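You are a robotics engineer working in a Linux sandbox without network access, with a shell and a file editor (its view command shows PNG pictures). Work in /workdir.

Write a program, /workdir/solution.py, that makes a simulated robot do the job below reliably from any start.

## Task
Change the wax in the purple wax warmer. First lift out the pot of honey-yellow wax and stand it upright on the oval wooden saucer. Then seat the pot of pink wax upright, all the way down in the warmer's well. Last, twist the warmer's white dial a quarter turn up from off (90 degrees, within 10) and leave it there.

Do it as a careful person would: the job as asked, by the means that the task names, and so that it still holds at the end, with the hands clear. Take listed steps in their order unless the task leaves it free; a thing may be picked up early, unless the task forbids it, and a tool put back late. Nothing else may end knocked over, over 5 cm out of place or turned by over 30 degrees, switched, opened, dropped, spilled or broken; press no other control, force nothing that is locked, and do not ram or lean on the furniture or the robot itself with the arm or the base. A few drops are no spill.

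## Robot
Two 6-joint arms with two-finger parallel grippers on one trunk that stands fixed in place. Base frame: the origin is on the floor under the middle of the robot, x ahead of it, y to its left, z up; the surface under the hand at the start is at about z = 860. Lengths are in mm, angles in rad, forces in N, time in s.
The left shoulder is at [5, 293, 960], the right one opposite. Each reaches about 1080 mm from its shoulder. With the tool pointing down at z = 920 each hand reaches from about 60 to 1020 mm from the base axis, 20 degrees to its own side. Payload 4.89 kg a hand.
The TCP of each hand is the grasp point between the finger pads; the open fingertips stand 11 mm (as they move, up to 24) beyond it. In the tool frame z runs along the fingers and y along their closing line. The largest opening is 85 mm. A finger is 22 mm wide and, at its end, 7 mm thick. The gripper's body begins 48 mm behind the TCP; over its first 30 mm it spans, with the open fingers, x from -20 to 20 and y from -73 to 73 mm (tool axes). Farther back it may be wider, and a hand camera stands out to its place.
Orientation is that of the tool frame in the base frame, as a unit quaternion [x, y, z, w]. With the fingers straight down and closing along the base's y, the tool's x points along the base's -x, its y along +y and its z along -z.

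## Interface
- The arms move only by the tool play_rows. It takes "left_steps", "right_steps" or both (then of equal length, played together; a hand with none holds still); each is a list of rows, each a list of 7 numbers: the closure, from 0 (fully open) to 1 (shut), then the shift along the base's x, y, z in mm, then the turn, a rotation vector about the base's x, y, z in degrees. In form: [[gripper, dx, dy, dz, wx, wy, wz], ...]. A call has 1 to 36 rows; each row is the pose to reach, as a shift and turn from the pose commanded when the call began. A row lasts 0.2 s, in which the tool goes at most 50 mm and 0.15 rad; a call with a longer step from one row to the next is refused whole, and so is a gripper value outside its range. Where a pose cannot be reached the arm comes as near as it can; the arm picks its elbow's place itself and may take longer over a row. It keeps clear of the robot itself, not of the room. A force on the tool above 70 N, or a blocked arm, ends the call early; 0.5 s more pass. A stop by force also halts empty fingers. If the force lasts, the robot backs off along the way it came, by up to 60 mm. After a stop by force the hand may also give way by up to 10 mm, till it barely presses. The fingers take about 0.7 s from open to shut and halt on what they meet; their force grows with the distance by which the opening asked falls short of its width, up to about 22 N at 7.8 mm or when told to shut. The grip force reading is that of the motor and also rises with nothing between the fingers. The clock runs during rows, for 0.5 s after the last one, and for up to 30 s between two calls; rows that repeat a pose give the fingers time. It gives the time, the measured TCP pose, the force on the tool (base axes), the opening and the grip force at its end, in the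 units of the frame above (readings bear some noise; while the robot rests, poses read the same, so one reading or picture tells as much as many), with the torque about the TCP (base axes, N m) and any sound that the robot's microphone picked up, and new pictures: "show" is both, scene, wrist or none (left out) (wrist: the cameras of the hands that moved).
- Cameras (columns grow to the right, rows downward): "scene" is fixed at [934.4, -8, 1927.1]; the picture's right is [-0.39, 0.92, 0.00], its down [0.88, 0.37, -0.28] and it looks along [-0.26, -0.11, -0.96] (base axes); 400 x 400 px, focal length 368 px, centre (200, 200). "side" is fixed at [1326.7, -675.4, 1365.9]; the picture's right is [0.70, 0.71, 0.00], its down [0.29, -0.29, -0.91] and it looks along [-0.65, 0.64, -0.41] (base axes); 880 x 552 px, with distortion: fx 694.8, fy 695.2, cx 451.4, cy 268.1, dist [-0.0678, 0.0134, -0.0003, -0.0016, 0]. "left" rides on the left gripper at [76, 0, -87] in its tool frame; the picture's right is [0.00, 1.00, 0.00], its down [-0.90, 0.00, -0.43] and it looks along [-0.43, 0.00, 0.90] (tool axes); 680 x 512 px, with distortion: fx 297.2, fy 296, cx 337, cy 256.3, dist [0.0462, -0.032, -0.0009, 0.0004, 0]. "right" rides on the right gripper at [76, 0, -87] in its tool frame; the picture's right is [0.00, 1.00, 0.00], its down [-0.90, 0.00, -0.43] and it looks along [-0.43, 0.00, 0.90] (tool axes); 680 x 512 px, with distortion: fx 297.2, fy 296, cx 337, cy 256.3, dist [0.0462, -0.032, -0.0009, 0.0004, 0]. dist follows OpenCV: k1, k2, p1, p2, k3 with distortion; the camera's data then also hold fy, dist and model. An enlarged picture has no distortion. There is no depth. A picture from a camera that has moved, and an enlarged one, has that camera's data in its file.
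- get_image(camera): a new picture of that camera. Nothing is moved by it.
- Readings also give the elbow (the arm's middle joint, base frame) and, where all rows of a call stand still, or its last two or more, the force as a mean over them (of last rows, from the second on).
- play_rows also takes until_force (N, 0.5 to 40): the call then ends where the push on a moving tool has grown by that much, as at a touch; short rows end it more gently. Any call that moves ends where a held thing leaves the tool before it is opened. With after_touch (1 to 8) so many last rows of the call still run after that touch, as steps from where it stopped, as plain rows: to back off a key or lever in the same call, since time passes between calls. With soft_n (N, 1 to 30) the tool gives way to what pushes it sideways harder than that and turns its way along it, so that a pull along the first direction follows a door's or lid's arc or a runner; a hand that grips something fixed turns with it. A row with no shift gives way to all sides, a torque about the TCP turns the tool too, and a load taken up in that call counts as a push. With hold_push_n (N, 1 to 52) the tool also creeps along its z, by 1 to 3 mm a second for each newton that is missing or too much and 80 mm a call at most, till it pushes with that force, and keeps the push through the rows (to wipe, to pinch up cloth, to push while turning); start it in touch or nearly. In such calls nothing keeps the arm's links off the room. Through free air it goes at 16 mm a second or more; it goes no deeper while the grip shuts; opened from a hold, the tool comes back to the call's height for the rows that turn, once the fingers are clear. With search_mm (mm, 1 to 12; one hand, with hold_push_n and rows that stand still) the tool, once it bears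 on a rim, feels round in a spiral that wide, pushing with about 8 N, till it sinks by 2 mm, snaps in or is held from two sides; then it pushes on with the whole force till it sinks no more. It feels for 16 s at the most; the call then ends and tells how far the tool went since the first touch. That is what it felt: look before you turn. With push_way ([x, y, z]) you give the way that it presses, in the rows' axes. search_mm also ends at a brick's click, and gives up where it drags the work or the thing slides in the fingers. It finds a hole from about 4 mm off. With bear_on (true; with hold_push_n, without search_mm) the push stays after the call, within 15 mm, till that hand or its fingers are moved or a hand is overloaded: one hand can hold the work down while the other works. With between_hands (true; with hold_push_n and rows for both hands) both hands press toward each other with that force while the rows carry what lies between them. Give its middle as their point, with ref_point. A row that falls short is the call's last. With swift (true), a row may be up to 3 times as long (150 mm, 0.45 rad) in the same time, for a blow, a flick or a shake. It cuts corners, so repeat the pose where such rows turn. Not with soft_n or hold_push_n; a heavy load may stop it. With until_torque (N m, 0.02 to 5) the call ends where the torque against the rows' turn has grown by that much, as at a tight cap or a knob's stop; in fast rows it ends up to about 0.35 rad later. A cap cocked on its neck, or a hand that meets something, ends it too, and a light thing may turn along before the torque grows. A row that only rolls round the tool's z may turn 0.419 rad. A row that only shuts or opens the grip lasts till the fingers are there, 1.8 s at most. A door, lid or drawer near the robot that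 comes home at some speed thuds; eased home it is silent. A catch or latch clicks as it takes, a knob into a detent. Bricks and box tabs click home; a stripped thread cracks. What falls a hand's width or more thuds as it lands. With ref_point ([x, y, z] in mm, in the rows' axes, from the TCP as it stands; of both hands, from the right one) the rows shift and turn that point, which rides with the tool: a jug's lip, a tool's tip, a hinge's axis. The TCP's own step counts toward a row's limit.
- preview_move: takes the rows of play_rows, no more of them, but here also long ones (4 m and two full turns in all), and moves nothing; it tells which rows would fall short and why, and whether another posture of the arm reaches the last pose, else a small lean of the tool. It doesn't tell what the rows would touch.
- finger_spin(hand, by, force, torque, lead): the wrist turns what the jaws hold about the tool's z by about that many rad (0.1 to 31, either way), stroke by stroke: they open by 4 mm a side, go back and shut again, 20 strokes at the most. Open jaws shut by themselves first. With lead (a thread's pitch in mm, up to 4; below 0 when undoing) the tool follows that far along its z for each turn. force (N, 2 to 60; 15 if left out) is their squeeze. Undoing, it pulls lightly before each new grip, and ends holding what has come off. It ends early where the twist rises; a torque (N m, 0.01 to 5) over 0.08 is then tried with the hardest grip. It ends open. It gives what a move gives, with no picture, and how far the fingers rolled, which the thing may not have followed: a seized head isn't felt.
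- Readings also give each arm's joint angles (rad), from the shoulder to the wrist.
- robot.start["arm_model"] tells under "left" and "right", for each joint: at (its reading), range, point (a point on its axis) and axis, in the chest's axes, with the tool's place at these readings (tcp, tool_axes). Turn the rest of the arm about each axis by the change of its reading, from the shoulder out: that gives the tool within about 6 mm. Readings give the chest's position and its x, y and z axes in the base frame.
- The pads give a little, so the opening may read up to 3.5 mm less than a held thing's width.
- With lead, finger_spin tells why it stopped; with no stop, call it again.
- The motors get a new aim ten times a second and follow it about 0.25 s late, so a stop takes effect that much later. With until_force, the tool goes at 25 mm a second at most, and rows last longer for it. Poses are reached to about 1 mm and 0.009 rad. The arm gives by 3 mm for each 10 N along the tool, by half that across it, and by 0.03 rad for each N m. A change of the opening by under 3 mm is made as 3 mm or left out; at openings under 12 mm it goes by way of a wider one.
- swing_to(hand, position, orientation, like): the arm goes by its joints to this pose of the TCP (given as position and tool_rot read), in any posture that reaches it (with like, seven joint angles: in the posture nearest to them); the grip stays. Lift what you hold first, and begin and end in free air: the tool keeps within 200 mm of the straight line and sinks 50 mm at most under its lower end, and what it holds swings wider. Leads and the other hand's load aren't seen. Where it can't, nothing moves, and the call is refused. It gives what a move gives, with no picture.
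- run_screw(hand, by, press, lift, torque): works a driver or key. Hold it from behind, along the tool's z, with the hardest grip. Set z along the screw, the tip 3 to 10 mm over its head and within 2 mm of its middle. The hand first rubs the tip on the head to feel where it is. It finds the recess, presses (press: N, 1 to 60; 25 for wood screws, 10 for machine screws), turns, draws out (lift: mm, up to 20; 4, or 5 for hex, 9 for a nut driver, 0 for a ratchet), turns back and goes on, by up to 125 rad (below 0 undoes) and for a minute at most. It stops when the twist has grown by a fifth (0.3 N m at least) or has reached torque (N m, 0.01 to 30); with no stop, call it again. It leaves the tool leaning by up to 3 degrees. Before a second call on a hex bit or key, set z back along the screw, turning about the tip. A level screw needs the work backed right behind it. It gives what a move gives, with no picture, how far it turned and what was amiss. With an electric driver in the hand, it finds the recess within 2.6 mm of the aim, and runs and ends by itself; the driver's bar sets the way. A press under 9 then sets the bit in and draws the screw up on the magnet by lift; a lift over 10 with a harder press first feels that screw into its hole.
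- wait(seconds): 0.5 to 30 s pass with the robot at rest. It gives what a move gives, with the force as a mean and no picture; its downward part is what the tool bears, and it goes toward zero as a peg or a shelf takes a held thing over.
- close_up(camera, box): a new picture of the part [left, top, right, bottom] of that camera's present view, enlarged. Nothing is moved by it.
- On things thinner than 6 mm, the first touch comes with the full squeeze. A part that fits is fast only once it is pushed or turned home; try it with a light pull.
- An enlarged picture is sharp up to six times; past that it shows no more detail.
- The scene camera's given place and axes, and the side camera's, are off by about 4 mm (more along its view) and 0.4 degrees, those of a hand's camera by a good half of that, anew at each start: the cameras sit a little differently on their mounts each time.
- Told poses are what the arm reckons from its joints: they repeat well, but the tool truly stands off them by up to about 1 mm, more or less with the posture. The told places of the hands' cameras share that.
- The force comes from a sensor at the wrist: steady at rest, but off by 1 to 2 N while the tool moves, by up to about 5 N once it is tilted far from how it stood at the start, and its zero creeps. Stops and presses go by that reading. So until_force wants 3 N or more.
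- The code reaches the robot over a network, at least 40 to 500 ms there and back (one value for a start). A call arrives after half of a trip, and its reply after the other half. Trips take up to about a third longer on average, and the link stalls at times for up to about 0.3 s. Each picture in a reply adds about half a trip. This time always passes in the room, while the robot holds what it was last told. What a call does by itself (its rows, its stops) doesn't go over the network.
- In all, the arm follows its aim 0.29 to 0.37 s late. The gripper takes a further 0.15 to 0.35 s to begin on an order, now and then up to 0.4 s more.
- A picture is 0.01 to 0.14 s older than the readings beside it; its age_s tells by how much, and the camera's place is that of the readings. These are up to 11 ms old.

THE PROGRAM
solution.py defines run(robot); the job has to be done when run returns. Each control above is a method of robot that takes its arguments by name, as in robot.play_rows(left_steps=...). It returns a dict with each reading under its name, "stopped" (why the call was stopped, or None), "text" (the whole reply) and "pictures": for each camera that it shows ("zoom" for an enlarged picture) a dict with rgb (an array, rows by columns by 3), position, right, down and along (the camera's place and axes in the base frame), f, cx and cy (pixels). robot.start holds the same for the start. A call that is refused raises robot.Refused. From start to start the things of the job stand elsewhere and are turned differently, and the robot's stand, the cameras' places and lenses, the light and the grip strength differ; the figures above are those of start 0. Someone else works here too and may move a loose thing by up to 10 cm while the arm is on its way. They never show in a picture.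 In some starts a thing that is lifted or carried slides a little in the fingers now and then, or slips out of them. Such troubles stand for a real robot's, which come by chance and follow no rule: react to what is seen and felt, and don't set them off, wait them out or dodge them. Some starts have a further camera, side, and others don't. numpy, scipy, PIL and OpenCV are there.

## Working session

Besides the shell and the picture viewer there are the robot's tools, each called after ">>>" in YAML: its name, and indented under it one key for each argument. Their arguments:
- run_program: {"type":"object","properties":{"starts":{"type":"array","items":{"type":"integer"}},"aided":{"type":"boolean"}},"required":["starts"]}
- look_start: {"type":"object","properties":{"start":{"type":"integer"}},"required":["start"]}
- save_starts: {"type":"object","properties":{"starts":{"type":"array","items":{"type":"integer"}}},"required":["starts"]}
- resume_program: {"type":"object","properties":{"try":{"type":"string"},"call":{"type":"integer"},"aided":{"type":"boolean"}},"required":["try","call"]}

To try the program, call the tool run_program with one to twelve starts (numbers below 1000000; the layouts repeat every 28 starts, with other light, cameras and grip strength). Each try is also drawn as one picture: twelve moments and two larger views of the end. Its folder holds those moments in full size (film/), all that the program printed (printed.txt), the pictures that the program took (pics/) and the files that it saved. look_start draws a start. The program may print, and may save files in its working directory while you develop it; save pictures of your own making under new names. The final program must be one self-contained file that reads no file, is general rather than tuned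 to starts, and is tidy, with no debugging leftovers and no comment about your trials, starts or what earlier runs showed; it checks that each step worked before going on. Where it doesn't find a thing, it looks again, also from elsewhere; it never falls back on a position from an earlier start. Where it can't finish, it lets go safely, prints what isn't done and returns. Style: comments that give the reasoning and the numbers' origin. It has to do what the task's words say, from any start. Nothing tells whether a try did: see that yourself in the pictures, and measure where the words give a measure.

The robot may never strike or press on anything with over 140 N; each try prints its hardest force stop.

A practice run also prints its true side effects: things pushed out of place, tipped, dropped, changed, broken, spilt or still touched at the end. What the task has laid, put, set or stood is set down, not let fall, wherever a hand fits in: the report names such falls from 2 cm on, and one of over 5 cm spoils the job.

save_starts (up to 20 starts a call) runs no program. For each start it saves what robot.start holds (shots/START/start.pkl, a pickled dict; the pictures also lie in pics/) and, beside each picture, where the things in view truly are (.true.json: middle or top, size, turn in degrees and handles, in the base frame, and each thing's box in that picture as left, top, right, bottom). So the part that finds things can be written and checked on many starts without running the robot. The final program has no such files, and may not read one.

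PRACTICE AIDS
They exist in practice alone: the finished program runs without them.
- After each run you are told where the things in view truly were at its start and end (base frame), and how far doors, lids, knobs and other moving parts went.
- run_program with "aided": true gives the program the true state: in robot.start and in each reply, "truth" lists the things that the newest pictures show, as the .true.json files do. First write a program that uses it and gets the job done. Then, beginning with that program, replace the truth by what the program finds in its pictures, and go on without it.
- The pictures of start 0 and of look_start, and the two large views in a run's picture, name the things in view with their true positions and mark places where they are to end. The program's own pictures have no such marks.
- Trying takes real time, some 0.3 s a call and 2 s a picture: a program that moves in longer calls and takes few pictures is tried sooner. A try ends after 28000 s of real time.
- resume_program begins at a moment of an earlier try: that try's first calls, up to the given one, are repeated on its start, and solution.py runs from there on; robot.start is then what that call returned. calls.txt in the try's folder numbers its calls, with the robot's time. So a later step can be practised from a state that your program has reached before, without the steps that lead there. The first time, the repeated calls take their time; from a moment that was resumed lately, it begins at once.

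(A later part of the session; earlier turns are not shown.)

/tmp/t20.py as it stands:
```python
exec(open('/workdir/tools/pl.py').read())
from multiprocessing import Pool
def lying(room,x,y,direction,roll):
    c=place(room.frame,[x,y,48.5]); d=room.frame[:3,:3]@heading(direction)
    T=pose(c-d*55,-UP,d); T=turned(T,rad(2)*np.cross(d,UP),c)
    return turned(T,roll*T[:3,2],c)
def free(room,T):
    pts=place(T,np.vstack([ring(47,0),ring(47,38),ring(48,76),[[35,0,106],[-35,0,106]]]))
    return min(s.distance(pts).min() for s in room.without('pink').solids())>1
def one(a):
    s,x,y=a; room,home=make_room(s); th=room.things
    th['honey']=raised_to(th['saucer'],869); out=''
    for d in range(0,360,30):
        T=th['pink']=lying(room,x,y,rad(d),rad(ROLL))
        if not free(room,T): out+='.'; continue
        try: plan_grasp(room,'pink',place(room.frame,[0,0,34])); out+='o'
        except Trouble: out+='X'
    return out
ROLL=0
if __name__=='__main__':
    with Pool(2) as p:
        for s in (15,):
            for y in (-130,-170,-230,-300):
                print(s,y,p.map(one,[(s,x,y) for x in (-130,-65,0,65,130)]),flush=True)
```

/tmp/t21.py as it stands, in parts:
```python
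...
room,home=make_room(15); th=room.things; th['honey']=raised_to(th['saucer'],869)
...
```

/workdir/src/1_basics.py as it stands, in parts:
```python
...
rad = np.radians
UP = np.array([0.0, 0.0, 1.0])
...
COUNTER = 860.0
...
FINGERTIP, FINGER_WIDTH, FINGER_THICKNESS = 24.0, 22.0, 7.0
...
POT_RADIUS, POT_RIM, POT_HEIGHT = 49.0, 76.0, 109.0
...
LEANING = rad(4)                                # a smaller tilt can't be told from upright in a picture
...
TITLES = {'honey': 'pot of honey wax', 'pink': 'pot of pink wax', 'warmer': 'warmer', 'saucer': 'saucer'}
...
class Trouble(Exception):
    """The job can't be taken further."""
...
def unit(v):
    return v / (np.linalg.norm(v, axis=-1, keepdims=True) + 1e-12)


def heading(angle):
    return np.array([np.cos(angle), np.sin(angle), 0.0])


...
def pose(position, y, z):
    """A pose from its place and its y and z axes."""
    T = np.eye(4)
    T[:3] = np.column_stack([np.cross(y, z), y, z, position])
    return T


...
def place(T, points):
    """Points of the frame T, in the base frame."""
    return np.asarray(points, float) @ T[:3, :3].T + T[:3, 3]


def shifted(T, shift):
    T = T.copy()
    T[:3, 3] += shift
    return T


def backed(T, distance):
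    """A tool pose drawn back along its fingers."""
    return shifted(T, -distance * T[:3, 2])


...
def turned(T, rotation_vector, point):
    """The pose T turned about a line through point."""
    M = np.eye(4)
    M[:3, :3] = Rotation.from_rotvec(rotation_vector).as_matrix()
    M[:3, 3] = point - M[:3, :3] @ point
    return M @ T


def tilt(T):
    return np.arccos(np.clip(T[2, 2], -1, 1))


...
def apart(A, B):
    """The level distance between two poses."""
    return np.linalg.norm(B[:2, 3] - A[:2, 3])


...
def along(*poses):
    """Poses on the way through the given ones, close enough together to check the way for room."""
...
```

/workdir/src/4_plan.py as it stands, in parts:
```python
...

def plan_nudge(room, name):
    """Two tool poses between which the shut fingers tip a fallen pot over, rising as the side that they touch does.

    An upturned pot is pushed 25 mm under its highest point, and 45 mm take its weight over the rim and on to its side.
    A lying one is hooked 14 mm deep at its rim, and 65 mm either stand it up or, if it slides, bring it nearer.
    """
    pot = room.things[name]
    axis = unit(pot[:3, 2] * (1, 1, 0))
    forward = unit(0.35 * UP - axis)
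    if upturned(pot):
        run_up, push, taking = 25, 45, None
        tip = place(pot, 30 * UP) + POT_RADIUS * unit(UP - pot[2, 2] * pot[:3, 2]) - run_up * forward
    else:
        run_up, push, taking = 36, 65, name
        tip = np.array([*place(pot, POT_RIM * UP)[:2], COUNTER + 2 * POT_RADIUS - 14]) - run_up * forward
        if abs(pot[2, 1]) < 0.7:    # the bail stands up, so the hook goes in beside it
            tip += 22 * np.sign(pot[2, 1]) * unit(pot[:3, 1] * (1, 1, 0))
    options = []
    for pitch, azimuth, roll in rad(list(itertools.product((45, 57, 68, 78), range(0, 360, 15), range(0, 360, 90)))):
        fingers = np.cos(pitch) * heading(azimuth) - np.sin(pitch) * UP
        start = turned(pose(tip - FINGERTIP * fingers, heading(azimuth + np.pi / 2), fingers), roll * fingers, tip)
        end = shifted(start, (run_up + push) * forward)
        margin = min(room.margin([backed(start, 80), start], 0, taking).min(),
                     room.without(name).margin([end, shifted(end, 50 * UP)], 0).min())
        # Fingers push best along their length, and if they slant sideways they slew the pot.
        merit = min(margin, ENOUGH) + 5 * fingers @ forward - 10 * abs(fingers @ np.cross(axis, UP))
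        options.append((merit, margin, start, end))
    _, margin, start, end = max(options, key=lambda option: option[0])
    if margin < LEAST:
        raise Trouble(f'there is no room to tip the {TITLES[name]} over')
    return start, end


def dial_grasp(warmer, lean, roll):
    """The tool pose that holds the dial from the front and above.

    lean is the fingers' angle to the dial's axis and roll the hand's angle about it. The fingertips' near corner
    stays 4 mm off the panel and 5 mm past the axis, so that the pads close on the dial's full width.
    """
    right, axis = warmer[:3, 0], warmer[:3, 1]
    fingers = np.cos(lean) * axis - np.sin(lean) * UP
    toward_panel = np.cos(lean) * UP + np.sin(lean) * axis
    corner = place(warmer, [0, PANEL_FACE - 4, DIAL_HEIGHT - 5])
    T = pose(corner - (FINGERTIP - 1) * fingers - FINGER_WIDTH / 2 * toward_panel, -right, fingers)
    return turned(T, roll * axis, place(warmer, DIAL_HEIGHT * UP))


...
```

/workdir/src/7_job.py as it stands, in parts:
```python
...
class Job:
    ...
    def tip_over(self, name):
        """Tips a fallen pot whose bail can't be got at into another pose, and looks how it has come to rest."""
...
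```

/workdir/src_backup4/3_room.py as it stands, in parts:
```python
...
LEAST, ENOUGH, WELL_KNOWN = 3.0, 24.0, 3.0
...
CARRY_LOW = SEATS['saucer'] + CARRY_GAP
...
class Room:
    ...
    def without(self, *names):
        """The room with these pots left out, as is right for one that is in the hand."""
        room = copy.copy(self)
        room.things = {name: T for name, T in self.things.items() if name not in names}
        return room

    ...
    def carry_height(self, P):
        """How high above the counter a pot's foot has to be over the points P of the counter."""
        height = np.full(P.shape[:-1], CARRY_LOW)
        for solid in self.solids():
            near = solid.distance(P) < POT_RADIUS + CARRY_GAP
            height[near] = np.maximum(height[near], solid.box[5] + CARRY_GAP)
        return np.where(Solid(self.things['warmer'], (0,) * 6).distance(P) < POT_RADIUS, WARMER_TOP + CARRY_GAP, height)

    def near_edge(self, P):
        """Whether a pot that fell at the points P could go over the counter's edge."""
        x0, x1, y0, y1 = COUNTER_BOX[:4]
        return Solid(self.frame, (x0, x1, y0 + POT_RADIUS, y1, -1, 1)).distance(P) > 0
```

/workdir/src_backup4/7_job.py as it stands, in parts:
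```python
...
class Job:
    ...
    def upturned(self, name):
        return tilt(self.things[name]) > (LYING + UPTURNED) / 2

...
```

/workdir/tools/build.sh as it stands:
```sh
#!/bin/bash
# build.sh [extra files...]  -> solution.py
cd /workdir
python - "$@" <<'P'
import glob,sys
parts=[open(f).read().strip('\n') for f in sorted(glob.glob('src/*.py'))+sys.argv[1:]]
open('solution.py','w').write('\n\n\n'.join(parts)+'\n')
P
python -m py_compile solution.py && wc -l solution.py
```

```bash
cd /workdir && cat src/7_job.py
```

```text
# ----------------------------------------------------------------------------------------------------- the job

ATTEMPTS = 12       # for each step; standing up a pot that has fallen over can take several
QUARTER_TURN = rad(90)


class Job:
    """The steps of the job. Each one checks its own outcome, and raises a Setback where that is wrong."""

    def __init__(self, robot):
        self.watch = Watch(robot)
        self.things = self.watch.things
        self.hands = [Hand(robot, side) for side in ('left', 'right')]
        self.hand = self.room = None
        self.anchored = False
        self.held = self.load = None    # the pot in the hand, and its pose in the tool frame
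        self.trail = []                 # that pot's poses since it was lifted

    # Finding the things

    def survey(self):
        """Finds all the things, and gives the job to the arm that is nearer to the warmer."""
        names = ['warmer', 'saucer', *POTS]
        seen = self.watch.glance('scene', names)
        for name in names:
            if name not in seen:
                self.find(name)
        self.hand, idle = sorted(self.hands, key=lambda hand: np.linalg.norm(
            hand.arm.shoulder - self.things['warmer'][:3, 3]))
        self.room = Room(self.things, self.hand.arm, idle.arm, idle.T)
        self.hand.home = plan_home(self.room, self.hand.T)
        if self.room.margin([self.hand.T], WIDE_OPEN)[0] < TRAVEL_ROOM:     # fingers get longer as they close
            self.travel(self.hand.home, WIDE_OPEN)

    def find(self, name):
        """Looks for a thing with one camera after the other, then again with the hands drawn back and swung aside."""
        def glanced():
            return any(self.watch.glance(camera, [name]) for camera in self.watch.cameras)

        hands = [self.hand] if self.hand else self.hands
        if any(self.watch.see(hand.view(), name) for hand in hands):
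            return
        if name not in self.watch.dropped and glanced():    # a dropped pot is told by changes, so the arm must leave
            return
        if self.hand:
            self.travel(self.hand.home, BAIL_OPENING)
        for hand in hands:
            for lookout in lookouts(hand.home):
                hand.move([lookout])
                found = glanced() or self.watch.see(hand.view(), name)
                hand.move([hand.home])
                if found:
                    return
        raise Trouble(f'the {TITLES[name]} is nowhere to be seen')

    def anchor(self, view):
        """Places the room by the first close sight of the warmer, which also shows how the scene camera is off."""
        coarse = self.things['warmer']
        T, score = self.watch.spot(view, 'warmer')
        if score < FOUND:
            raise Setback('the warmer was not seen from close by')
        self.watch.note('warmer', T)
        self.anchored = True
        shift = (self.things['warmer'] - coarse)[:3, 3] * (1, 1, 0)
        if np.linalg.norm(shift) < 25:      # more than that is no error of the camera: the warmer has been moved
            self.room.frame, self.watch.shifts['scene'] = self.things['warmer'], shift
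            for name in ('saucer', 'pink'):
                self.things[name] = shifted(self.things[name], shift)

    # Moves that all steps share

    def travel(self, target, opening):
        """Takes the empty hand to target, around whatever is in its way."""
        way = plan_travel(self.room, self.hand.T, target, max(opening, self.hand.width))
        self.hand.opening = opening
        self.hand.move(way[1:])

    def release(self):
        """Opens the fingers, if they are shut, and draws them back as far as there is room."""
        hand = self.hand
        if hand.opening == 0:
            hand.grip(max(BAIL_OPENING, hand.width + 11))
        self.held = None
        way = approach(hand.T)[::-1]
        margins = self.room.without(*POTS).margin(way, hand.opening, 'dial')
        free = np.logical_and.accumulate(margins >= min(margins[0], LEAST))
        hand.follow(way[:free.sum()], SLOW)

    def let_go(self):
        """Sets a held pot down at the last place on its way where it can stand, and draws the hand back."""
        if self.held and self.holding():
            here = int(np.argmin([gap(T, self.things[self.held])[0] for T in self.trail]))
            way = []
            for T in self.trail[here::-1]:
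                way.append(T @ np.linalg.inv(self.load))
                if self.can_stand(T):
                    break
            self.hand.follow(way, SLOW)
            self.lower(COUNTER)
        if self.held:
            pot = self.hand.T @ self.load
            self.things[self.held] = raised_to(righted(pot, BAR), self.watch.floor(pot))
            self.watch.dropped.add(self.held)
        self.release()

    def persist(self, step, *arguments):
        """Tries a step until it has worked."""
        for attempt in range(ATTEMPTS):
            try:
                return step(*arguments, again=attempt > 0)
            except Setback as setback:
                print(f'Trying again: {setback}.')
                self.let_go()
        raise Trouble(f'it went wrong {ATTEMPTS} times')

    # Moving a pot

    def transfer(self, name, base, again):
        """Takes a pot from wherever it is, and stands it on the saucer or in the warmer."""
        if again:
            self.find(name)
            self.find(base)
        self.take(name, self.reach_for(name, base))
        if tilt(self.things[name]) > LEANING:
            self.let_swing(base)
        self.carry(base)
        self.seat(base)
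        self.things[name] = raised_to(self.things[name], self.seat_point(base)[2])
        self.release()
        self.check_seated(name, base)
        self.watch.dropped.discard(name)

    def seat_point(self, base):
        return np.array([*self.things[base][:2, 3], COUNTER + SEATS[base]])

    def reach_for(self, name, base):
        """Brings the hand before the pot's bail, and returns a style of grasp that suits where things are by then."""
        for _ in range(4):
            planned = dict(self.things)
            style = plan_grasp(self.room, name, self.seat_point(base))
            if style is None:
                self.tip_over(name)
                continue
            self.travel(viewpoint(bail_grasp(self.things[name], style)), BAIL_OPENING)
            view = self.hand.view()
            if not self.anchored:
                self.anchor(view)
            if not self.watch.see(view, name):
                self.find(name)
                continue
            self.watch.glance('scene', [other for other in ('saucer', *POTS) if other != name])
            changes = [gap(planned[other], T) for other, T in self.things.items()]
            if all(distance < 20 and angle < rad(10) for distance, angle in changes):
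                return style
        raise Setback(f'the {TITLES[name]} was not seen to stay in one place')

    def tip_over(self, name):
        """Tips a fallen pot whose bail can't be got at into another pose, and looks how it has come to rest."""
        if not fallen(self.things[name]):
            raise Trouble(f'there is no room to move the {TITLES[name]}')
        self.travel(backed(plan_nudge(self.room, name)[0], 80), BAIL_OPENING)
        if self.watch.see(self.hand.view(), name) and not fallen(self.things[name]):
            return
        start, end = plan_nudge(self.room, name)
        self.travel(backed(start, 80), BAIL_OPENING)
        self.hand.grip(0)
        if self.hand.feel(start) < 4:
            self.hand.feel(end, NUDGE)
        self.hand.move([shifted(self.hand.T, 50 * UP)], SLOW)       # drawn back, the fingers could drag it along
        self.travel(self.hand.home, BAIL_OPENING)
        self.find(name)

    def take(self, name, style):
        """Takes a last look from 60 mm, and grips the bar."""
        hand, expected = self.hand, self.things[name]
        hand.move([backed(bail_grasp(expected, style), 60)], STEADY)
        if not self.watch.see(hand.view(), name):
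            raise Setback(f'the {TITLES[name]} was not seen before the fingers')
        distance, angle = gap(expected, self.things[name])
        if distance > 10 or angle > rad(8):     # more than the grasp was planned to have room for
            raise Setback(f'the {TITLES[name]} is no longer where it was')
        grasp = bail_grasp(self.things[name], style)
        hand.move([backed(grasp, 45)], SLOW)
        if hand.feel(grasp) > 4:
            raise Setback('the fingers met something on their way to the bail')
        hand.grip(0)
        if not self.holding():
            raise Setback('the fingers did not close on the bar')
        # The pads centre the bar between them.
        self.held, self.load = name, np.linalg.inv(hand.T) @ self.things[name]
        self.load[1, 3] -= place(self.load, BAR)[1]
        self.trail = [self.things[name]]

    def holding(self):
        return 3 < self.hand.width < 9      # the bar is 6 mm thick, and the pads give a little

    def carry_through(self, poses, step=STEADY):
        """Moves the held pot through the poses, and checks that it is still in the fingers."""
        self.trail += list(poses)
        try:
            self.hand.move(poses @ np.linalg.inv(self.load), step)
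        finally:
            self.things[self.held] = self.hand.T @ self.load
            if not self.holding():
                raise Setback(f'the {TITLES[self.held]} slipped out of the fingers')

    def see_load(self):
        """Sees how the pot hangs in the hand by now, and returns the view."""
        view = self.hand.view()
        if not self.watch.see_held(view, self.held, self.hand.T):
            raise Setback(f'the {TITLES[self.held]} was not seen in the hand')
        self.load = np.linalg.inv(self.hand.T) @ self.things[self.held]
        return view

    def let_swing(self, base):
        """Lifts a pot that leans or lies, and sees how far it has swung upright."""
        pot = self.things[self.held]
        self.trail = []     # there is no way back into the pose that it had
        self.carry_through([shifted(pot, self.route(base).lift)], SLOW)
        self.see_load()
        self.trail = [self.things[self.held]]

    def route(self, base):
        return Carry(self.room.without(self.held), self.things[self.held], self.seat_point(base))

    def can_stand(self, T):
        """Whether the held pot could be set down on the counter under the pose T, with room for the hand."""
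        room, down = self.room.without(self.held), raised_to(T, COUNTER)
        return (room.carry_height(down[None, :3, 3])[0] == CARRY_LOW and not room.near_edge(down[:3, 3])
                and apart(T, self.things['saucer']) > 120 and tilt(T) < LEANING
                and room.margin(approach(down @ np.linalg.inv(self.load)), BAIL_OPENING).min() > LEAST)

    def carry(self, base):
        """Carries the held pot until it is seen to hover over the base."""
        for _ in range(3):
            way = self.route(base).plan(self.load)[1]
            if way is None:
                raise Setback(f'there is no room to carry the {TITLES[self.held]} as it is held')
            if base == 'warmer':
                # Over the warmer a fall would be a long one, so the hold is checked at the last low place.
                low = [k for k, T in enumerate(way) if T[2, 3] < COUNTER + CARRY_LOW + 1 and self.can_stand(T)]
                last = max(low, default=-1) + 1
                if last:
                    before = grip_depth(np.eye(4), self.load)
                    self.carry_through(way[:last])
                    self.see_load()
                    if grip_depth(np.eye(4), self.load) < before - 7:       # a quarter of a full bite
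                        raise Setback(f'the {TITLES[self.held]} has slid toward the fingertips')
                    way = way[last:]
            self.carry_through(way)
            if not (self.watch.see(self.see_load(), base) or self.watch.glance('scene', [base])):
                raise Setback(f'the {TITLES[base]} was not seen under the pot')
            if apart(self.things[self.held], self.things[base]) < 25:
                return
        raise Setback(f'the {TITLES[base]} was not seen to stay in one place')

    def lower(self, floor):
        """Lowers the held pot until it bears on something. Returns how far that is above the height floor."""
        pot = self.hand.T @ self.load
        self.hand.feel(shifted(self.hand.T, (floor - 8 - pot[2, 3]) * UP))
        self.things[self.held] = self.hand.T @ self.load
        return self.things[self.held][2, 3] - floor

    def seat(self, base):
        """Centres the hovering pot over the base, and lowers it on to it."""
        for _ in range(3):
            pot = self.things[self.held]
            hover = standing(*self.seat_point(base)[:2], pot[2, 3], bearing(pot[:3, 0]))
            # 20 mm of the way down are kept for feeling, in case the pot slides just now.
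            top = WARMER_TOP if base == 'warmer' else SEATS[base]
            self.carry_through(np.array([hover, raised_to(hover, min(hover[2, 3], COUNTER + top + 20))]), SLOW)
            short = self.lower(self.seat_point(base)[2])
            if not self.holding():
                raise Setback(f'the {TITLES[self.held]} slipped out of the fingers')
            if short < 25:      # a slide in the fingers accounts for that much; on the warmer's rim it would be 65
                return
            self.carry_through(hover[None], SLOW)
            self.watch.see(self.see_load(), base)
        raise Setback(f'the {TITLES[self.held]} does not go down')

    def check_seated(self, name, base):
        """Checks that the pot stands upright in the middle of its base, and at the base's own height."""
        view = self.hand.view()
        if not self.watch.see(view, name):
            raise Setback(f'the {TITLES[name]} was not seen on the {TITLES[base]}')
        pot = fit(view, POT_TOP, self.things[name], silhouettes(view), 4, FREE).pose
        too_high = (place(pot, BAR) - BAR - self.seat_point(base))[2]
        # One picture gives the height to a few mm. A quarter of its radius off the middle, a pot still stands firm.
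        if tilt(pot) > LEANING or abs(too_high) > 5 or apart(self.things[name], self.things[base]) > 12:
            raise Setback(f'the {TITLES[name]} does not stand properly on the {TITLES[base]}')

    # The dial

    def read_dial(self):
        """Places the warmer anew by its front, and returns the angle of the dial's mark."""
        view = self.hand.view()
        warmer, score = track(view, WARMER_FRONT, self.things['warmer'], self.watch.covers(view, 'warmer'))
        angle = dial_reading(view, warmer) if score >= FOUND else None
        if angle is None:
            raise Setback("the dial's mark was not seen")
        self.watch.note('warmer', warmer)
        return angle

    def turn_dial(self, again):
        """Turns the dial stroke by stroke until its mark is seen to stand at a quarter turn."""
        hand, angle = self.hand, 0.0
        if again:
            self.find('warmer')
        for _ in range(8):      # two or three strokes do it, and the rest are for mending
            lean, roll, stroke = plan_stroke(self.room, QUARTER_TURN - angle)
            self.travel(backed(dial_grasp(self.things['warmer'], lean, roll), 45), DIAL_OPENING)
            planned, angle = angle, self.read_dial()
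            if abs(angle - planned) < rad(4):
                if hand.feel(dial_grasp(self.things['warmer'], lean, roll)) > 5:
                    raise Setback('the fingers met something on their way to the dial')
                hand.grip(0)
                if not 21 < hand.width < 30:        # the dial tapers from 27 to 24 mm, and the pads give a little
                    raise Setback('the fingers did not close on the dial')
                axis, point = self.things['warmer'][:3, 1], place(self.things['warmer'], DIAL_HEIGHT * UP)
                hand.move([turned(hand.T, share * stroke * axis, point) for share in np.linspace(0.1, 1, 10)], 20)
                hand.grip(DIAL_OPENING)
                hand.move([backed(hand.T, 45)], SLOW)
                angle = self.read_dial()
            if abs(angle - QUARTER_TURN) < rad(3.5):    # 10 are allowed, and a reading may be off by 2
                return
        raise Trouble(f'the dial stays at {np.degrees(angle):.0f} degrees')

    def finish(self, again):
        """Takes the hand clear of the work, and puts back a pot that has been moved in the meantime."""
        self.travel(self.hand.home, DIAL_OPENING)
        self.watch.glance('scene', ['saucer', *POTS])
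        for name, base in (('honey', 'saucer'), ('pink', 'warmer')):
            if apart(self.things[name], self.things[base]) > 25:
                self.transfer(name, base, again)
                self.travel(self.hand.home, DIAL_OPENING)


def run(robot):
    job = Job(robot)
    steps = [('stand the pot of honey wax on the saucer', job.transfer, 'honey', 'saucer'),
             ('seat the pot of pink wax in the warmer', job.transfer, 'pink', 'warmer'),
             ('turn the dial a quarter turn up', job.turn_dial),
             ('leave both pots in their places, with the hands clear', job.finish)]
    try:
        job.survey()
        while steps:
            task, step, *arguments = steps[0]
            job.persist(step, *arguments)
            print(f'Done: {task}.')
            steps.pop(0)
    except (Setback, Trouble, robot.Refused) as trouble:
        print(f'Giving up: {trouble}.')
        if job.hand:
            job.let_go()
    for task, *_ in steps:
        print(f'Not done: {task}.')
```

```bash
cd /workdir && cp -r src src_backup5 && python - <<'P'
import re
p='src/4_plan.py'; s=open(p).read()
a=s.index('def plan_nudge'); b=s.index('def dial_grasp')
new='''def plan_nudge(room, name):
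    """Two tool poses between which the shut fingertips push a fallen pot, so that its bail can be got at."""
    pot, others = room.things[name], room.without(name)
    axis = unit(pot[:3, 2] * (1, 1, 0))
    if upturned(pot):
        # Its weight is less than 20 degrees from going over the rim and on to its side. The fingertips meet it
        # 25 mm under its highest point, and push on for 45 mm, rising as that side does.
        forward, push, taking = unit(0.35 * UP - axis), 45, None
        touches = [place(pot, 30 * UP) + POT_RADIUS * unit(UP - pot[2, 2] * pot[:3, 2])]
    else:
        # A lying pot slides before it would stand up. Hooked by its rim, 13 mm deep and a finger's width off the
        # middle, it slews round as it is drawn along. That is done for about its own length, where there is space.
        forward, taking = -axis, name
        push = next((way for way in (100, 50) if others.vacant(shifted(pot, way * forward))), 0)
        touches = [place(pot, POT_RIM * UP) + 31 * UP + side * FINGER_WIDTH * np.cross(axis, UP) for side in (-1, 1)]
    options = []
    angles = rad(list(itertools.product((45, 57, 68, 78), range(0, 360, 15), range(0, 360, 90))))
    for touch, (pitch, azimuth, roll) in itertools.product(touches, angles):
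        tip, fingers = touch - 25 * forward, np.cos(pitch) * heading(azimuth) - np.sin(pitch) * UP
        start = turned(pose(tip - FINGERTIP * fingers, heading(azimuth + np.pi / 2), fingers), roll * fingers, tip)
        end = shifted(start, (25 + push) * forward)
        margin = min(room.margin([backed(start, 80), start], 0, taking).min(),
                     others.margin([end, shifted(end, 50 * UP)], 0).min())
        # Fingers push best along their length. The hook is better on the robot's side, to which the bail then swings.
        merit = min(margin, ENOUGH) + 5 * fingers @ forward - np.linalg.norm(touch - room.arm.shoulder) / 4
        options.append((merit, margin, start, end))
    _, margin, start, end = max(options, key=lambda option: option[0])
    if margin < LEAST or not push:
        raise Trouble(f'there is no room to get at the fallen {TITLES[name]}')
    return start, end


'''
s=s[:a]+new+s[b:]
open(p,'w').write(s)

p='src/3_room.py'; s=open(p).read()
s=s.rstrip('\n')+'''

    def vacant(self, T):
        """Whether the counter under the pose T has space for a pot, away from the edge."""
        point = np.array([[*T[:2, 3], COUNTER]])
        return self.carry_height(point)[0] == CARRY_LOW and not self.near_edge(point)[0]
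'''
open(p,'w').write(s)

p='src/7_job.py'; s=open(p).read()
old='''        return (room.carry_height(down[None, :3, 3])[0] == CARRY_LOW and not room.near_edge(down[:3, 3])
                and apart(T, self.things['saucer']) > 120 and tilt(T) < LEANING
'''
assert old in s
s=s.replace(old,'''        return (room.vacant(T) and apart(T, self.things['saucer']) > 120 and tilt(T) < LEANING
''')
s=s.replace("self.tip_over(name)","self.nudge(name)").replace("def tip_over(self, name):","def nudge(self, name):")
s=s.replace('"""Tips a fallen pot whose bail can\'t be got at into another pose, and looks how it has come to rest."""','"""Pushes a fallen pot whose bail can\'t be got at into another pose, and looks how it has come to rest."""')
open(p,'w').write(s)
P
grep -n "tip_over\|upturned" src/*.py tools/*.py | cut -c1-160; cat /tmp/t21.py; cat tools/drop.py tools/plan_one.py tools/plan_many.py; cat tools/log.py
```

```text
src/1_basics.py:110:def upturned(pot):
src/4_plan.py:104:    if upturned(pot) or not picks:
src/4_plan.py:127:    if upturned(pot):
tools/log.py:61:for _n in 'tip_over survey find anchor release let_go reach_for take carry seat check_seated turn_dial'.split():
exec(open('/tmp/t20.py').read().split("ROLL=0")[0])
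room,home=make_room(15); th=room.things; th['honey']=raised_to(th['saucer'],869)
c=place(np.linalg.inv(room.frame),[989,-326,860])
for (x,y,d) in ((c[0],c[1],43),(-65,-170,60),(0,-170,90),(-65,-230,120),(0,-230,60),(0,-170,30)):
  for roll in (0,45,90):
    T=th['pink']=lying(room,x,y,rad(d),rad(roll))
    try: S,E=plan_nudge(room,'pink')
    except Trouble as e: print(x,y,d,roll,e); continue
    tip=place(S,[0,0,24]); q=tip-place(T,76*UP); dd=unit(T[:3,2]*(1,1,0))
    print(round(x),round(y),d,roll,'tip %.0f %.0f %.0f'%(q@dd,q@np.cross(UP,dd),q[2]),'pitch %.0f az %.0f'%(np.degrees(np.arcsin(-S[2,2])),np.degrees(bearing(S[:3,2])-bearing(dd))),worst(room,[backed(S,80),S],0,'pink',2),'|',worst(room.without('pink'),[E,shifted(E,50*UP)],0,k=1))
# ===== dev only: drops at given distances from the warmer's axis =====
_DROPS = []
_play3 = Hand.play
_JOB = []
_init = Job.__init__
def _init2(self, robot):
    _init(self, robot); _JOB.append(self)
    key = int(abs(robot.start['right_position'][0]) * 10) + int(abs(robot.start['left_position'][1]) * 10)
    rng = np.random.default_rng(key)
    _DROPS.extend(PLAN(rng))
Job.__init__ = _init2
def _truth(robot, tag):
    for cam in ('scene',):
        r = robot.get_image(camera=cam)
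        for t in r.get('truth', []):
            if 'wax pot' in t['name']:
                _log('   TRUTH', tag, t['name'], t['centre'], 'yaw', t['yaw'], 'tilt', t['tilt'], t['foot_top_z'])
                if t['tilt'] > 3: print('  truth', t['name'], t['centre'], 'tilt', t['tilt'])
def _play4(self, poses, **o):
    job = _JOB[0]
    if job.held and _DROPS and _DROPS[0][0] == job.held and len(poses) > 2 and not o:
        rs = np.array([apart(T @ job.load, job.things['warmer']) for T in poses])
        hs = np.array([(T @ job.load)[2, 3] for T in poses]) - COUNTER
        want = _DROPS[0][1]
        cross = [k for k in range(len(rs) - 1) if (rs[k] - want) * (rs[k + 1] - want) <= 0 and hs[k] > 100]
        if cross:
            k = cross[0]; _DROPS.pop(0)
            at = between(poses[k], poses[k + 1], [(want - rs[k]) / (rs[k + 1] - rs[k])])[0]
            _play3(self, [*poses[:k + 1], at])
            self.opening = 20
            _play3(self, [self.T] * 3)
            _play3(self, [backed(self.T, 20), backed(self.T, 35)]); self.width = 0; self.opening = 0
            print('  DROP', job.held, round(want)); _log('   DROP', job.held, want, _p(at @ job.load))
            _truth(job.watch.robot, 'drop')
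            return 'the held thing left the tool'
    return _play3(self, poses, **o)
Hand.play = _play4

_see_load = Job.see_load
def _see_load2(self):
    try:
        return _see_load(self)
    finally:
        if self.held in self.watch.dropped: _truth(self.watch.robot, 'held')
Job.see_load = _see_load2
def PLAN(rng):
    name = POTS[rng.integers(2)]
    return [(name, rng.uniform(12, 120)) for _ in range(5)][:NDROPS]
NDROPS = 1
def PLAN(rng):
    name = POTS[rng.integers(2)]
    return [(name, rng.uniform(12, 120)) for _ in range(5)]


# ===== dev only: logging =====
import json as _json, time as _time
_LOG = open('log.txt', 'w')
def _log(*a):
    print(*a, file=_LOG, flush=True)
def _p(T):
    return 'None' if T is None else '%s y%.0f t%.1f' % (np.round(T[:3, 3], 1), np.degrees(bearing(T[:3, 0])), np.degrees(tilt(T)))
_play = Hand.play
_STATE = {'t': 0}
_note = Hand.note
def _note2(self, reply):
    _note(self, reply); self.reply = reply; _STATE['t'] = reply['time_s']
Hand.note = _note2
def _play2(self, poses, **o):
    r = _play(self, poses, **o)
    _log('   t%.1f n%d %s err %.1f %.3f w%.1f F%s %s' % (self.reply['time_s'], len(poses), np.round(self.T[:3, 3], 1), *gap(self.T, poses[-1]), self.width, self.reply[self.side + '_force'], (r or '')[:110]),
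         *[l for l in self.reply['text'].split('\n') if not l.startswith(('left', 'right', 'time_s', 'chest', 'stopped', 'truth'))])
    return r
Hand.play = _play2
_view = Hand.view
_FR = []
def _view2(self):
    v = _view(self)
    _FR.append(dict(side=self.side, T=self.T.tolist(), w=self.width, mount=list(self.mount), things={k: T.tolist() for k, T in _STATE.get('things', {}).items()}))
    _json.dump(_FR, open('frames.json', 'w'))
    _log('  view #%d' % (len(_FR) - 1))
    return v
Hand.view = _view2
def _wrap(cls, name, show):
    f = getattr(cls, name) if cls else globals()[name]
    def g(*a, **k):
        t0 = _time.process_time()
        r = f(*a, **k)
        _log('  %s %s (%.1fs)' % (name, show(a, r), _time.process_time() - t0))
        return r
    setattr(cls, name, g) if cls else globals().__setitem__(name, g)
def _enter(cls, name):
    f = getattr(cls, name)
    def g(self, *a, **k):
        _STATE['things'] = self.things
        _log(name.upper(), *[x for x in a if isinstance(x, str)])
        try:
            return f(self, *a, **k)
        except Exception as e:
            _log(' !!', name, repr(e)); raise
    setattr(cls, name, g)
_wrap(Watch, 'spot', lambda a, r: '%s s%.2f %s' % (a[2], r.score, _p(r.pose)))
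_wrap(Watch, 'zoom_in', lambda a, r: '%s %s %s' % (a[3], r, _p(a[0].things.get(a[3]))))
_wrap(Watch, 'see', lambda a, r: '%s %s %s' % (a[2], r, _p(a[0].things.get(a[2]))))
_wrap(None, 'search', lambda a, r: '   %s n%d s%.2f %s' % (a[1], len(a[2]), r.score, _p(r.pose)))
_wrap(None, 'fallen_pot', lambda a, r: '   %s s%.2f %s' % (a[1], r.score, _p(r.pose)))
_wrap(Watch, 'see_held', lambda a, r: '%s %s depth %.1f' % (r, _p(a[0].things[a[2]]), grip_depth(a[3], a[0].things[a[2]])))
_wrap(None, 'plan_grasp', lambda a, r: r and '%s %s' % (np.degrees(r[:2]).round(), r[2:]))
_wrap(None, 'plan_nudge', lambda a, r: '%s %s' % (r[0][:3, 3].round(), r[0][:3, 2].round(2)))
_wrap(None, 'plan_travel', lambda a, r: 'n%d m%.0f' % (len(r), a[0].margin(r, a[3]).min()))
_wrap(None, 'plan_stroke', lambda a, r: np.degrees(r).round())
_wrap(Job, 'read_dial', lambda a, r: '%.1f %s' % (np.degrees(r), _p(a[0].things['warmer'])))
_wrap(Job, 'lower', lambda a, r: '%.1f' % r)
for _n in 'tip_over survey find anchor release let_go reach_for take carry seat check_seated turn_dial'.split():
    _enter(Job, _n)
```

```bash
cd /workdir && sed -i 's/tip_over survey/nudge survey/' tools/log.py && tools/build.sh && awk 'length>120' solution.py; python /tmp/t21.py 2>&1 | cut -c1-200; tools/build.sh tools/log.py tools/resume.py
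```

```text
1474 solution.py
70 -131 43 0 tip 25 -22 31 pitch 45 az 62 nail lamp 24@1, s4 25@1 | spare 68@0
70 -131 43 45 tip 25 -22 31 pitch 45 az 62 nail lamp 24@1, s4 25@1 | spare 68@0
70 -131 43 90 tip 25 -22 31 pitch 45 az 62 nail lamp 24@1, s4 25@1 | spare 68@0
-65 -170 60 0 there is no room to get at the fallen pot of pink wax
-65 -170 60 45 there is no room to get at the fallen pot of pink wax
-65 -170 60 90 there is no room to get at the fallen pot of pink wax
0 -170 90 0 tip 25 22 31 pitch 78 az -90 spare 25@0, steamer 35@0 | spare 69@0
0 -170 90 45 tip 25 -22 31 pitch 57 az -105 steamer 23@1, spare 25@0 | spare 41@0
0 -170 90 90 tip 25 22 31 pitch 78 az -90 spare 25@0, s5 32@1 | spare 69@0
-65 -230 120 0 tip 25 22 31 pitch 45 az -105 cup 28@1, steamer 34@1 | spare 26@0
-65 -230 120 45 tip 25 -22 31 pitch 78 az -135 steamer 24@0, spare 28@0 | spare 46@0
-65 -230 120 90 tip 25 22 31 pitch 45 az -105 cup 28@1, s5 33@1 | spare 26@0
0 -230 60 0 tip 25 22 31 pitch 57 az -90 steamer 24@0, spare 36@0 | cup 42@0
0 -230 60 45 tip 25 -22 31 pitch 57 az -90 s4 36@1, spare 40@0 | cup 83@0
0 -230 60 90 tip 25 22 31 pitch 57 az -90 steamer 24@0, spare 36@0 | cup 42@0
0 -170 30 0 tip 25 -22 31 pitch 45 az 90 s4 53@1, spare 55@0 | spare 63@0
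0 -170 30 45 tip 25 -22 31 pitch 45 az 90 s4 53@1, spare 55@0 | spare 63@0
0 -170 30 90 tip 25 -22 31 pitch 45 az 90 s5 34@1, s4 53@1 | spare 63@0
1556 solution.py
```

>>> resume_program:
  try: "022_start99"
  call: 33

```text
start 99: the program ran to its end; ended at 247 s after 54 calls; force stops 0; side effects: none; picture: runs/028_start99/film.png
truly, at the start (base frame, mm): honey wax pot middle [1032.0, -184.0, 948.0], turned -45.0 degrees; soap saucer middle [535.0, -284.0, 864.0], turned 102.0 degrees; rose wax pot middle [810.0, -531.0, 915.0], turned 103.0 degrees; wax warmer well top [1032.0, -184.0, 894.0], turned -45.0 degrees; wax warmer dial middle [966.0, -250.0, 898.0], turned to 0.0 degrees (shut 0.0, open 180.0); skin care fridge door middle [620.0, 67.0, 991.0], turned to 0.0 degrees (shut 0.0, open 110.0); jade face stone middle [535.0, -10.0, 864.0], turned -30.0 degrees; clay mask jar cap middle [601.0, -78.0, 902.0], turned -45.0 degrees; clay mask jar middle [601.0, -78.0, 882.0], turned -45.0 degrees; skin care fridge middle [704.0, 152.0, 995.0], turned -45.0 degrees
truly, at the end (base frame, mm): honey wax pot middle [535.0, -284.0, 924.0], turned -32.0 degrees; soap saucer middle [534.0, -284.0, 864.0], turned 102.0 degrees; rose wax pot middle [900.0, -281.0, 931.0], turned 39.0 degrees; wax warmer well top [1032.0, -184.0, 894.0], turned -45.0 degrees; wax warmer dial middle [966.0, -250.0, 898.0], turned to 4.3 degrees (shut 0.0, open 180.0); facial steamer nozzle middle [821.0, -84.0, 1044.0], turned to 0.2 degrees (shut -25.0, open 20.0); wax warmer middle [1029.0, -187.0, 909.0], turned -45.0 degrees; press-on nail middle [963.0, -414.0, 875.0], turned -49.0 degrees; lipstick middle [1067.0, -101.0, 1304.0],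 turned 0.0 degrees; press-on nail middle [973.0, -425.0, 875.0], turned -49.0 degrees; press-on nail middle [983.0, -437.0, 875.0], turned -49.0 degrees; lipstick cap middle [1067.0, -101.0, 1321.0], turned 0.0 degrees; press-on nail set middle [983.0, -437.0, 867.0], turned -49.0 degrees; press-on nail middle [993.0, -448.0, 875.0], turned -49.0 degrees; filling cup middle [728.0, -177.0, 903.0], turned -45.0 degrees; skin care fridge door middle [620.0, 67.0, 991.0], turned to 0.0 degrees (shut 0.0, open 110.0)
truly, parts that move: wax warmer dial turns from 0 (shut) to 180 (open) degrees: 0 at the start, 0 to 4.3 on the way, 4.3 at the end; skin care fridge door turns from 0 (shut) to 110 (open) degrees: 0 at the start, 0 to 0 on the way, 0 at the end; facial steamer nozzle turns from -25 (shut) to 20 (open) degrees: 0.2 at the start, 0.2 to 0.2 on the way, 0.2 at the end; facial steamer switch turns from -11 (shut) to 11 (open) degrees: -11 at the start, -11 to -11 on the way, -11 at the end
Done: stand the pot of honey wax on the saucer.
Trying again: there is no room to carry the pot of pink wax as it is held.
Giving up: there is no room to get at the fallen pot of pink wax.
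Not done: seat the pot of pink wax in the warmer.
Not done: turn the dial a quarter turn up.
Not done: leave both pots in their places, with the hands clear.
```

```bash
cd /workdir && cut -c1-200 runs/028_start99/log.txt | grep -v "search\|fallen_pot" | head -120
```

```text
FIND pink
  view #0
  spot pink s0.46 [1050.5 -243.7  904.5] y-133 t98.3 (5.4s)
  see pink False [ 883.1 -327.7  892.6] y104 t0.1 (5.7s)
  plan_travel n22 m108 (0.1s)
   t75.8 n20 [ 537.7 -551.2 1221. ] err 0.4 0.002 w16.7 F[0.7, 0.1, 0.3] 
   t77.4 n4 [ 467.9 -550.1 1220.4] err 1.1 0.002 w16.7 F[0.5, 0.2, 0.1] 
  spot pink s0.92 [ 935.4 -322.   915. ] y87 t88.9 (7.6s)
  zoom_in pink True [ 935.1 -323.3  915. ] y88 t88.8 (0.1s)
   t87.4 n4 [ 537.7 -551.  1221.5] err 0.5 0.008 w16.7 F[-0.2, 0.0, 0.2] 
REACH_FOR pink warmer
  plan_grasp None (0.7s)
NUDGE pink
  plan_nudge [1026. -365.  965.] [ 0.35  0.61 -0.71] (1.2s)
  plan_travel n23 m37 (0.1s)
   t93.8 n17 [ 997.3 -414.2 1021.3] err 0.9 0.009 w16.7 F[1.1, -0.2, 0.9] 
  view #1
  spot pink s0.71 [ 930.7 -332.1  914.9] y89 t88.8 (4.6s)
  see pink True [ 934.4 -325.4  908.6] y89 t88.5 (4.9s)
  plan_nudge [1026. -366.  959.] [ 0.35  0.61 -0.71] (1.2s)
  plan_travel n6 m36 (0.1s)
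   t101.8 n3 [ 998.3 -415.4 1015.4] err 0.8 0.007 w16.7 F[0.6, -0.2, 0.4] 
   t103.4 n2 [ 998.2 -415.3 1015.6] err 0.2 0.003 w0.0 F[0.7, -0.3, 0.7] 
   t108.8 n23 [1025.4 -365.8  958.7] err 0.6 0.004 w0.0 F[0.5, -0.2, 0.9] 
   t116.5 n34 [ 901.  -361.5  958.2] err 0.6 0.009 w0.0 F[0.4, 0.0, 0.6] 
   t118.5 n6 [ 900.8 -361.5 1008.8] err 0.6 0.003 w0.0 F[0.7, -0.4, 0.2] 
  plan_travel n21 m35 (0.1s)
   t122.5 n15 [ 537.9 -551.1 1221.3] err 0.5 0.003 w16.7 F[-0.2, 0.1, 0.2] 
FIND pink
  view #2
  spot pink s0.54 [ 453.  -397.7  895.8] y146 t78.0 (4.1s)
  see pink False [ 934.4 -325.4  908.6] y89 t88.5 (4.2s)
  plan_travel n6 m108 (0.1s)
   t128.5 n3 [ 537.4 -550.8 1221.2] err 0.2 0.003 w16.7 F[0.1, -0.4, 0.1] 
   t130.2 n4 [ 467.4 -550.8 1220. ] err 1.1 0.003 w16.7 F[0.5, -0.4, 0.2] 
  spot pink s0.96 [ 893.2 -260.5  912.2] y-153 t88.6 (7.2s)
  zoom_in pink True [ 892.8 -261.5  912.2] y27 t87.5 (0.1s)
   t139.8 n4 [ 537.6 -550.4 1221.8] err 0.9 0.007 w16.7 F[-0.3, 0.2, 0.4] 
  plan_grasp [28. 81.] (1, 27) (0.8s)
  plan_travel n22 m6 (0.1s)
   t144.9 n16 [ 951.9 -460.   989.1] err 0.9 0.005 w16.7 F[0.9, -0.8, 1.4] 
  view #3
  spot pink s0.94 [ 890.8 -262.   906. ] y29 t88.4 (5.9s)
  see pink True [ 891.3 -261.3  905.8] y29 t88.6 (6.1s)
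  spot saucer s1.00 [ 536.  -282.1  860. ] y102 t0.0 (0.0s)
  spot honey s0.93 [ 536.5 -283.3  869. ] y149 t0.0 (0.0s)
  plan_grasp [44. 71.] (1, 27) (0.8s)
  plan_travel n15 m5 (0.1s)
   t155.9 n12 [ 932.9 -422.7 1025.8] err 1.0 0.003 w16.7 F[0.8, -0.7, 0.8] 
  view #4
  spot pink s0.92 [ 892.  -260.7  906.4] y29 t88.6 (0.0s)
  see pink True [ 890.3 -262.9  907.9] y30 t88.6 (0.3s)
  spot saucer s1.00 [ 535.2 -282.5  860. ] y104 t0.0 (0.0s)
  spot honey s0.91 [ 536.3 -283.2  869. ] y149 t0.0 (0.0s)
TAKE pink
   t158.9 n5 [ 928.2 -393.5  950.4] err 0.8 0.003 w16.7 F[0.7, -0.6, 0.7] 
  view #5
  spot pink s0.92 [ 889.6 -263.1  907.3] y30 t88.6 (0.0s)
  see pink True [ 890.6 -262.1  907.2] y29 t88.7 (0.2s)
   t161.2 n4 [ 932.3 -383.7  938.4] err 0.9 0.004 w16.7 F[0.7, -0.8, 1.4] 
   t164.9 n14 [ 941.8 -353.1  907.9] err 0.4 0.007 w16.7 F[0.9, -0.8, 0.9] 
   t166.8 n2 [ 941.8 -353.2  908.2] err 0.3 0.003 w5.5 F[0.7, -0.4, 1.4] 
   t170.3 n13 [ 916.8 -307.6 1038.9] err 0.8 0.004 w5.5 F[0.6, -0.8, -2.4] 
  view #6
  see_held True [ 922.3 -269.1  942.7] y36 t22.4 depth 26.5 (1.7s)
CARRY warmer
 !! carry Setback('there is no room to carry the pot of pink wax as it is held')
LET_GO
   t173.8 n3 [ 916.9 -307.5 1038.9] err 0.1 0.000 w5.5 F[0.6, -0.6, -2.2] 
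   t177.2 n25 [ 916.2 -307.3  998.2] err 50.0 0.002 w5.5 F[0.3, -1.0, -1.2] stopped in row 13 (right hand): the force on the tool changed by as much as was asked; the commanded pose now 
  lower 41.9 (0.0s)
RELEASE
   t179.0 n2 [ 916.3 -307.4  998.3] err 0.2 0.002 w16.7 F[0.5, -0.2, 1.5] 
   t182.5 n13 [ 908.6 -377.9 1117.8] err 0.6 0.002 w16.7 F[0.9, -0.4, 0.5] 
FIND pink
  view #7
  spot pink s0.69 [ 886.1 -291.6  960.4] y156 t145.2 (8.0s)
  see pink False [ 914.7 -308.7  860. ] y38 t0.0 (8.3s)
  plan_travel n20 m59 (0.1s)
   t195.0 n14 [ 537.1 -550.3 1220.4] err 1.0 0.006 w16.7 F[0.5, -0.2, 0.6] 
   t196.7 n4 [ 467.9 -550.7 1220.8] err 0.5 0.006 w16.7 F[0.7, -0.7, 0.2] 
  spot pink s0.70 [ 174.1 -353.1  964. ] y-87 t145.3 (7.6s)
  zoom_in pink False [ 914.7 -308.7  860. ] y38 t0.0 (0.1s)
  view #8
  spot pink s0.40 [ 446.5 -245.9  907.7] y63 t88.5 (3.7s)
  see pink False [ 914.7 -308.7  860. ] y38 t0.0 (3.8s)
   t210.8 n4 [ 537.5 -550.9 1221.9] err 0.8 0.007 w16.7 F[-0.3, 0.2, 0.5] 
   t213.2 n8 [ 479.5 -510.8 1221.1] err 0.7 0.007 w16.7 F[0.4, -0.5, 0.8] 
  spot pink s0.67 [ 950.1 -252.7  911.6] y-80 t92.1 (7.3s)
  zoom_in pink False [ 914.7 -308.7  860. ] y38 t0.0 (0.1s)
  view #9
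  spot pink s0.82 [ 876.8 -290.2  959.3] y99 t141.6 (5.3s)
  see pink True [ 876.1 -290.5  959.6] y98 t141.3 (5.5s)
   t229.5 n8 [ 538.4 -551.3 1221.1] err 1.0 0.007 w16.7 F[-0.6, -0.2, -0.1] 
FIND warmer
  view #10
  spot warmer s0.02 [1022.4 -165.4  860. ] y-45 t0.0 (0.1s)
  see warmer False [1033.5 -184.6  860. ] y-45 t0.0 (0.1s)
  spot warmer s0.88 [1036.1 -183.1  859.9] y-45 t0.0 (0.0s)
REACH_FOR pink warmer
  plan_grasp None (0.1s)
NUDGE pink
  plan_nudge [ 946. -261.  982.] [ 0.18  0.1  -0.98] (0.6s)
  plan_travel n22 m27 (0.1s)
   t235.5 n17 [ 931.  -269.2 1059.3] err 1.1 0.004 w16.7 F[0.0, -0.4, 0.4] 
  view #11
  spot pink s0.83 [ 889.3 -287.6  949.2] y120 t146.0 (7.7s)
  see pink True [ 889.2 -287.5  949.3] y172 t145.8 (8.1s)
 !! nudge Trouble('there is no room to get at the fallen pot of pink wax')
 !! reach_for Trouble('there is no room to get at the fallen pot of pink wax')
LET_GO
RELEASE
   t246.9 n7 [ 920.2 -275.3 1118.7] err 0.7 0.003 w16.7 F[0.2, -0.5, -0.5] 
```

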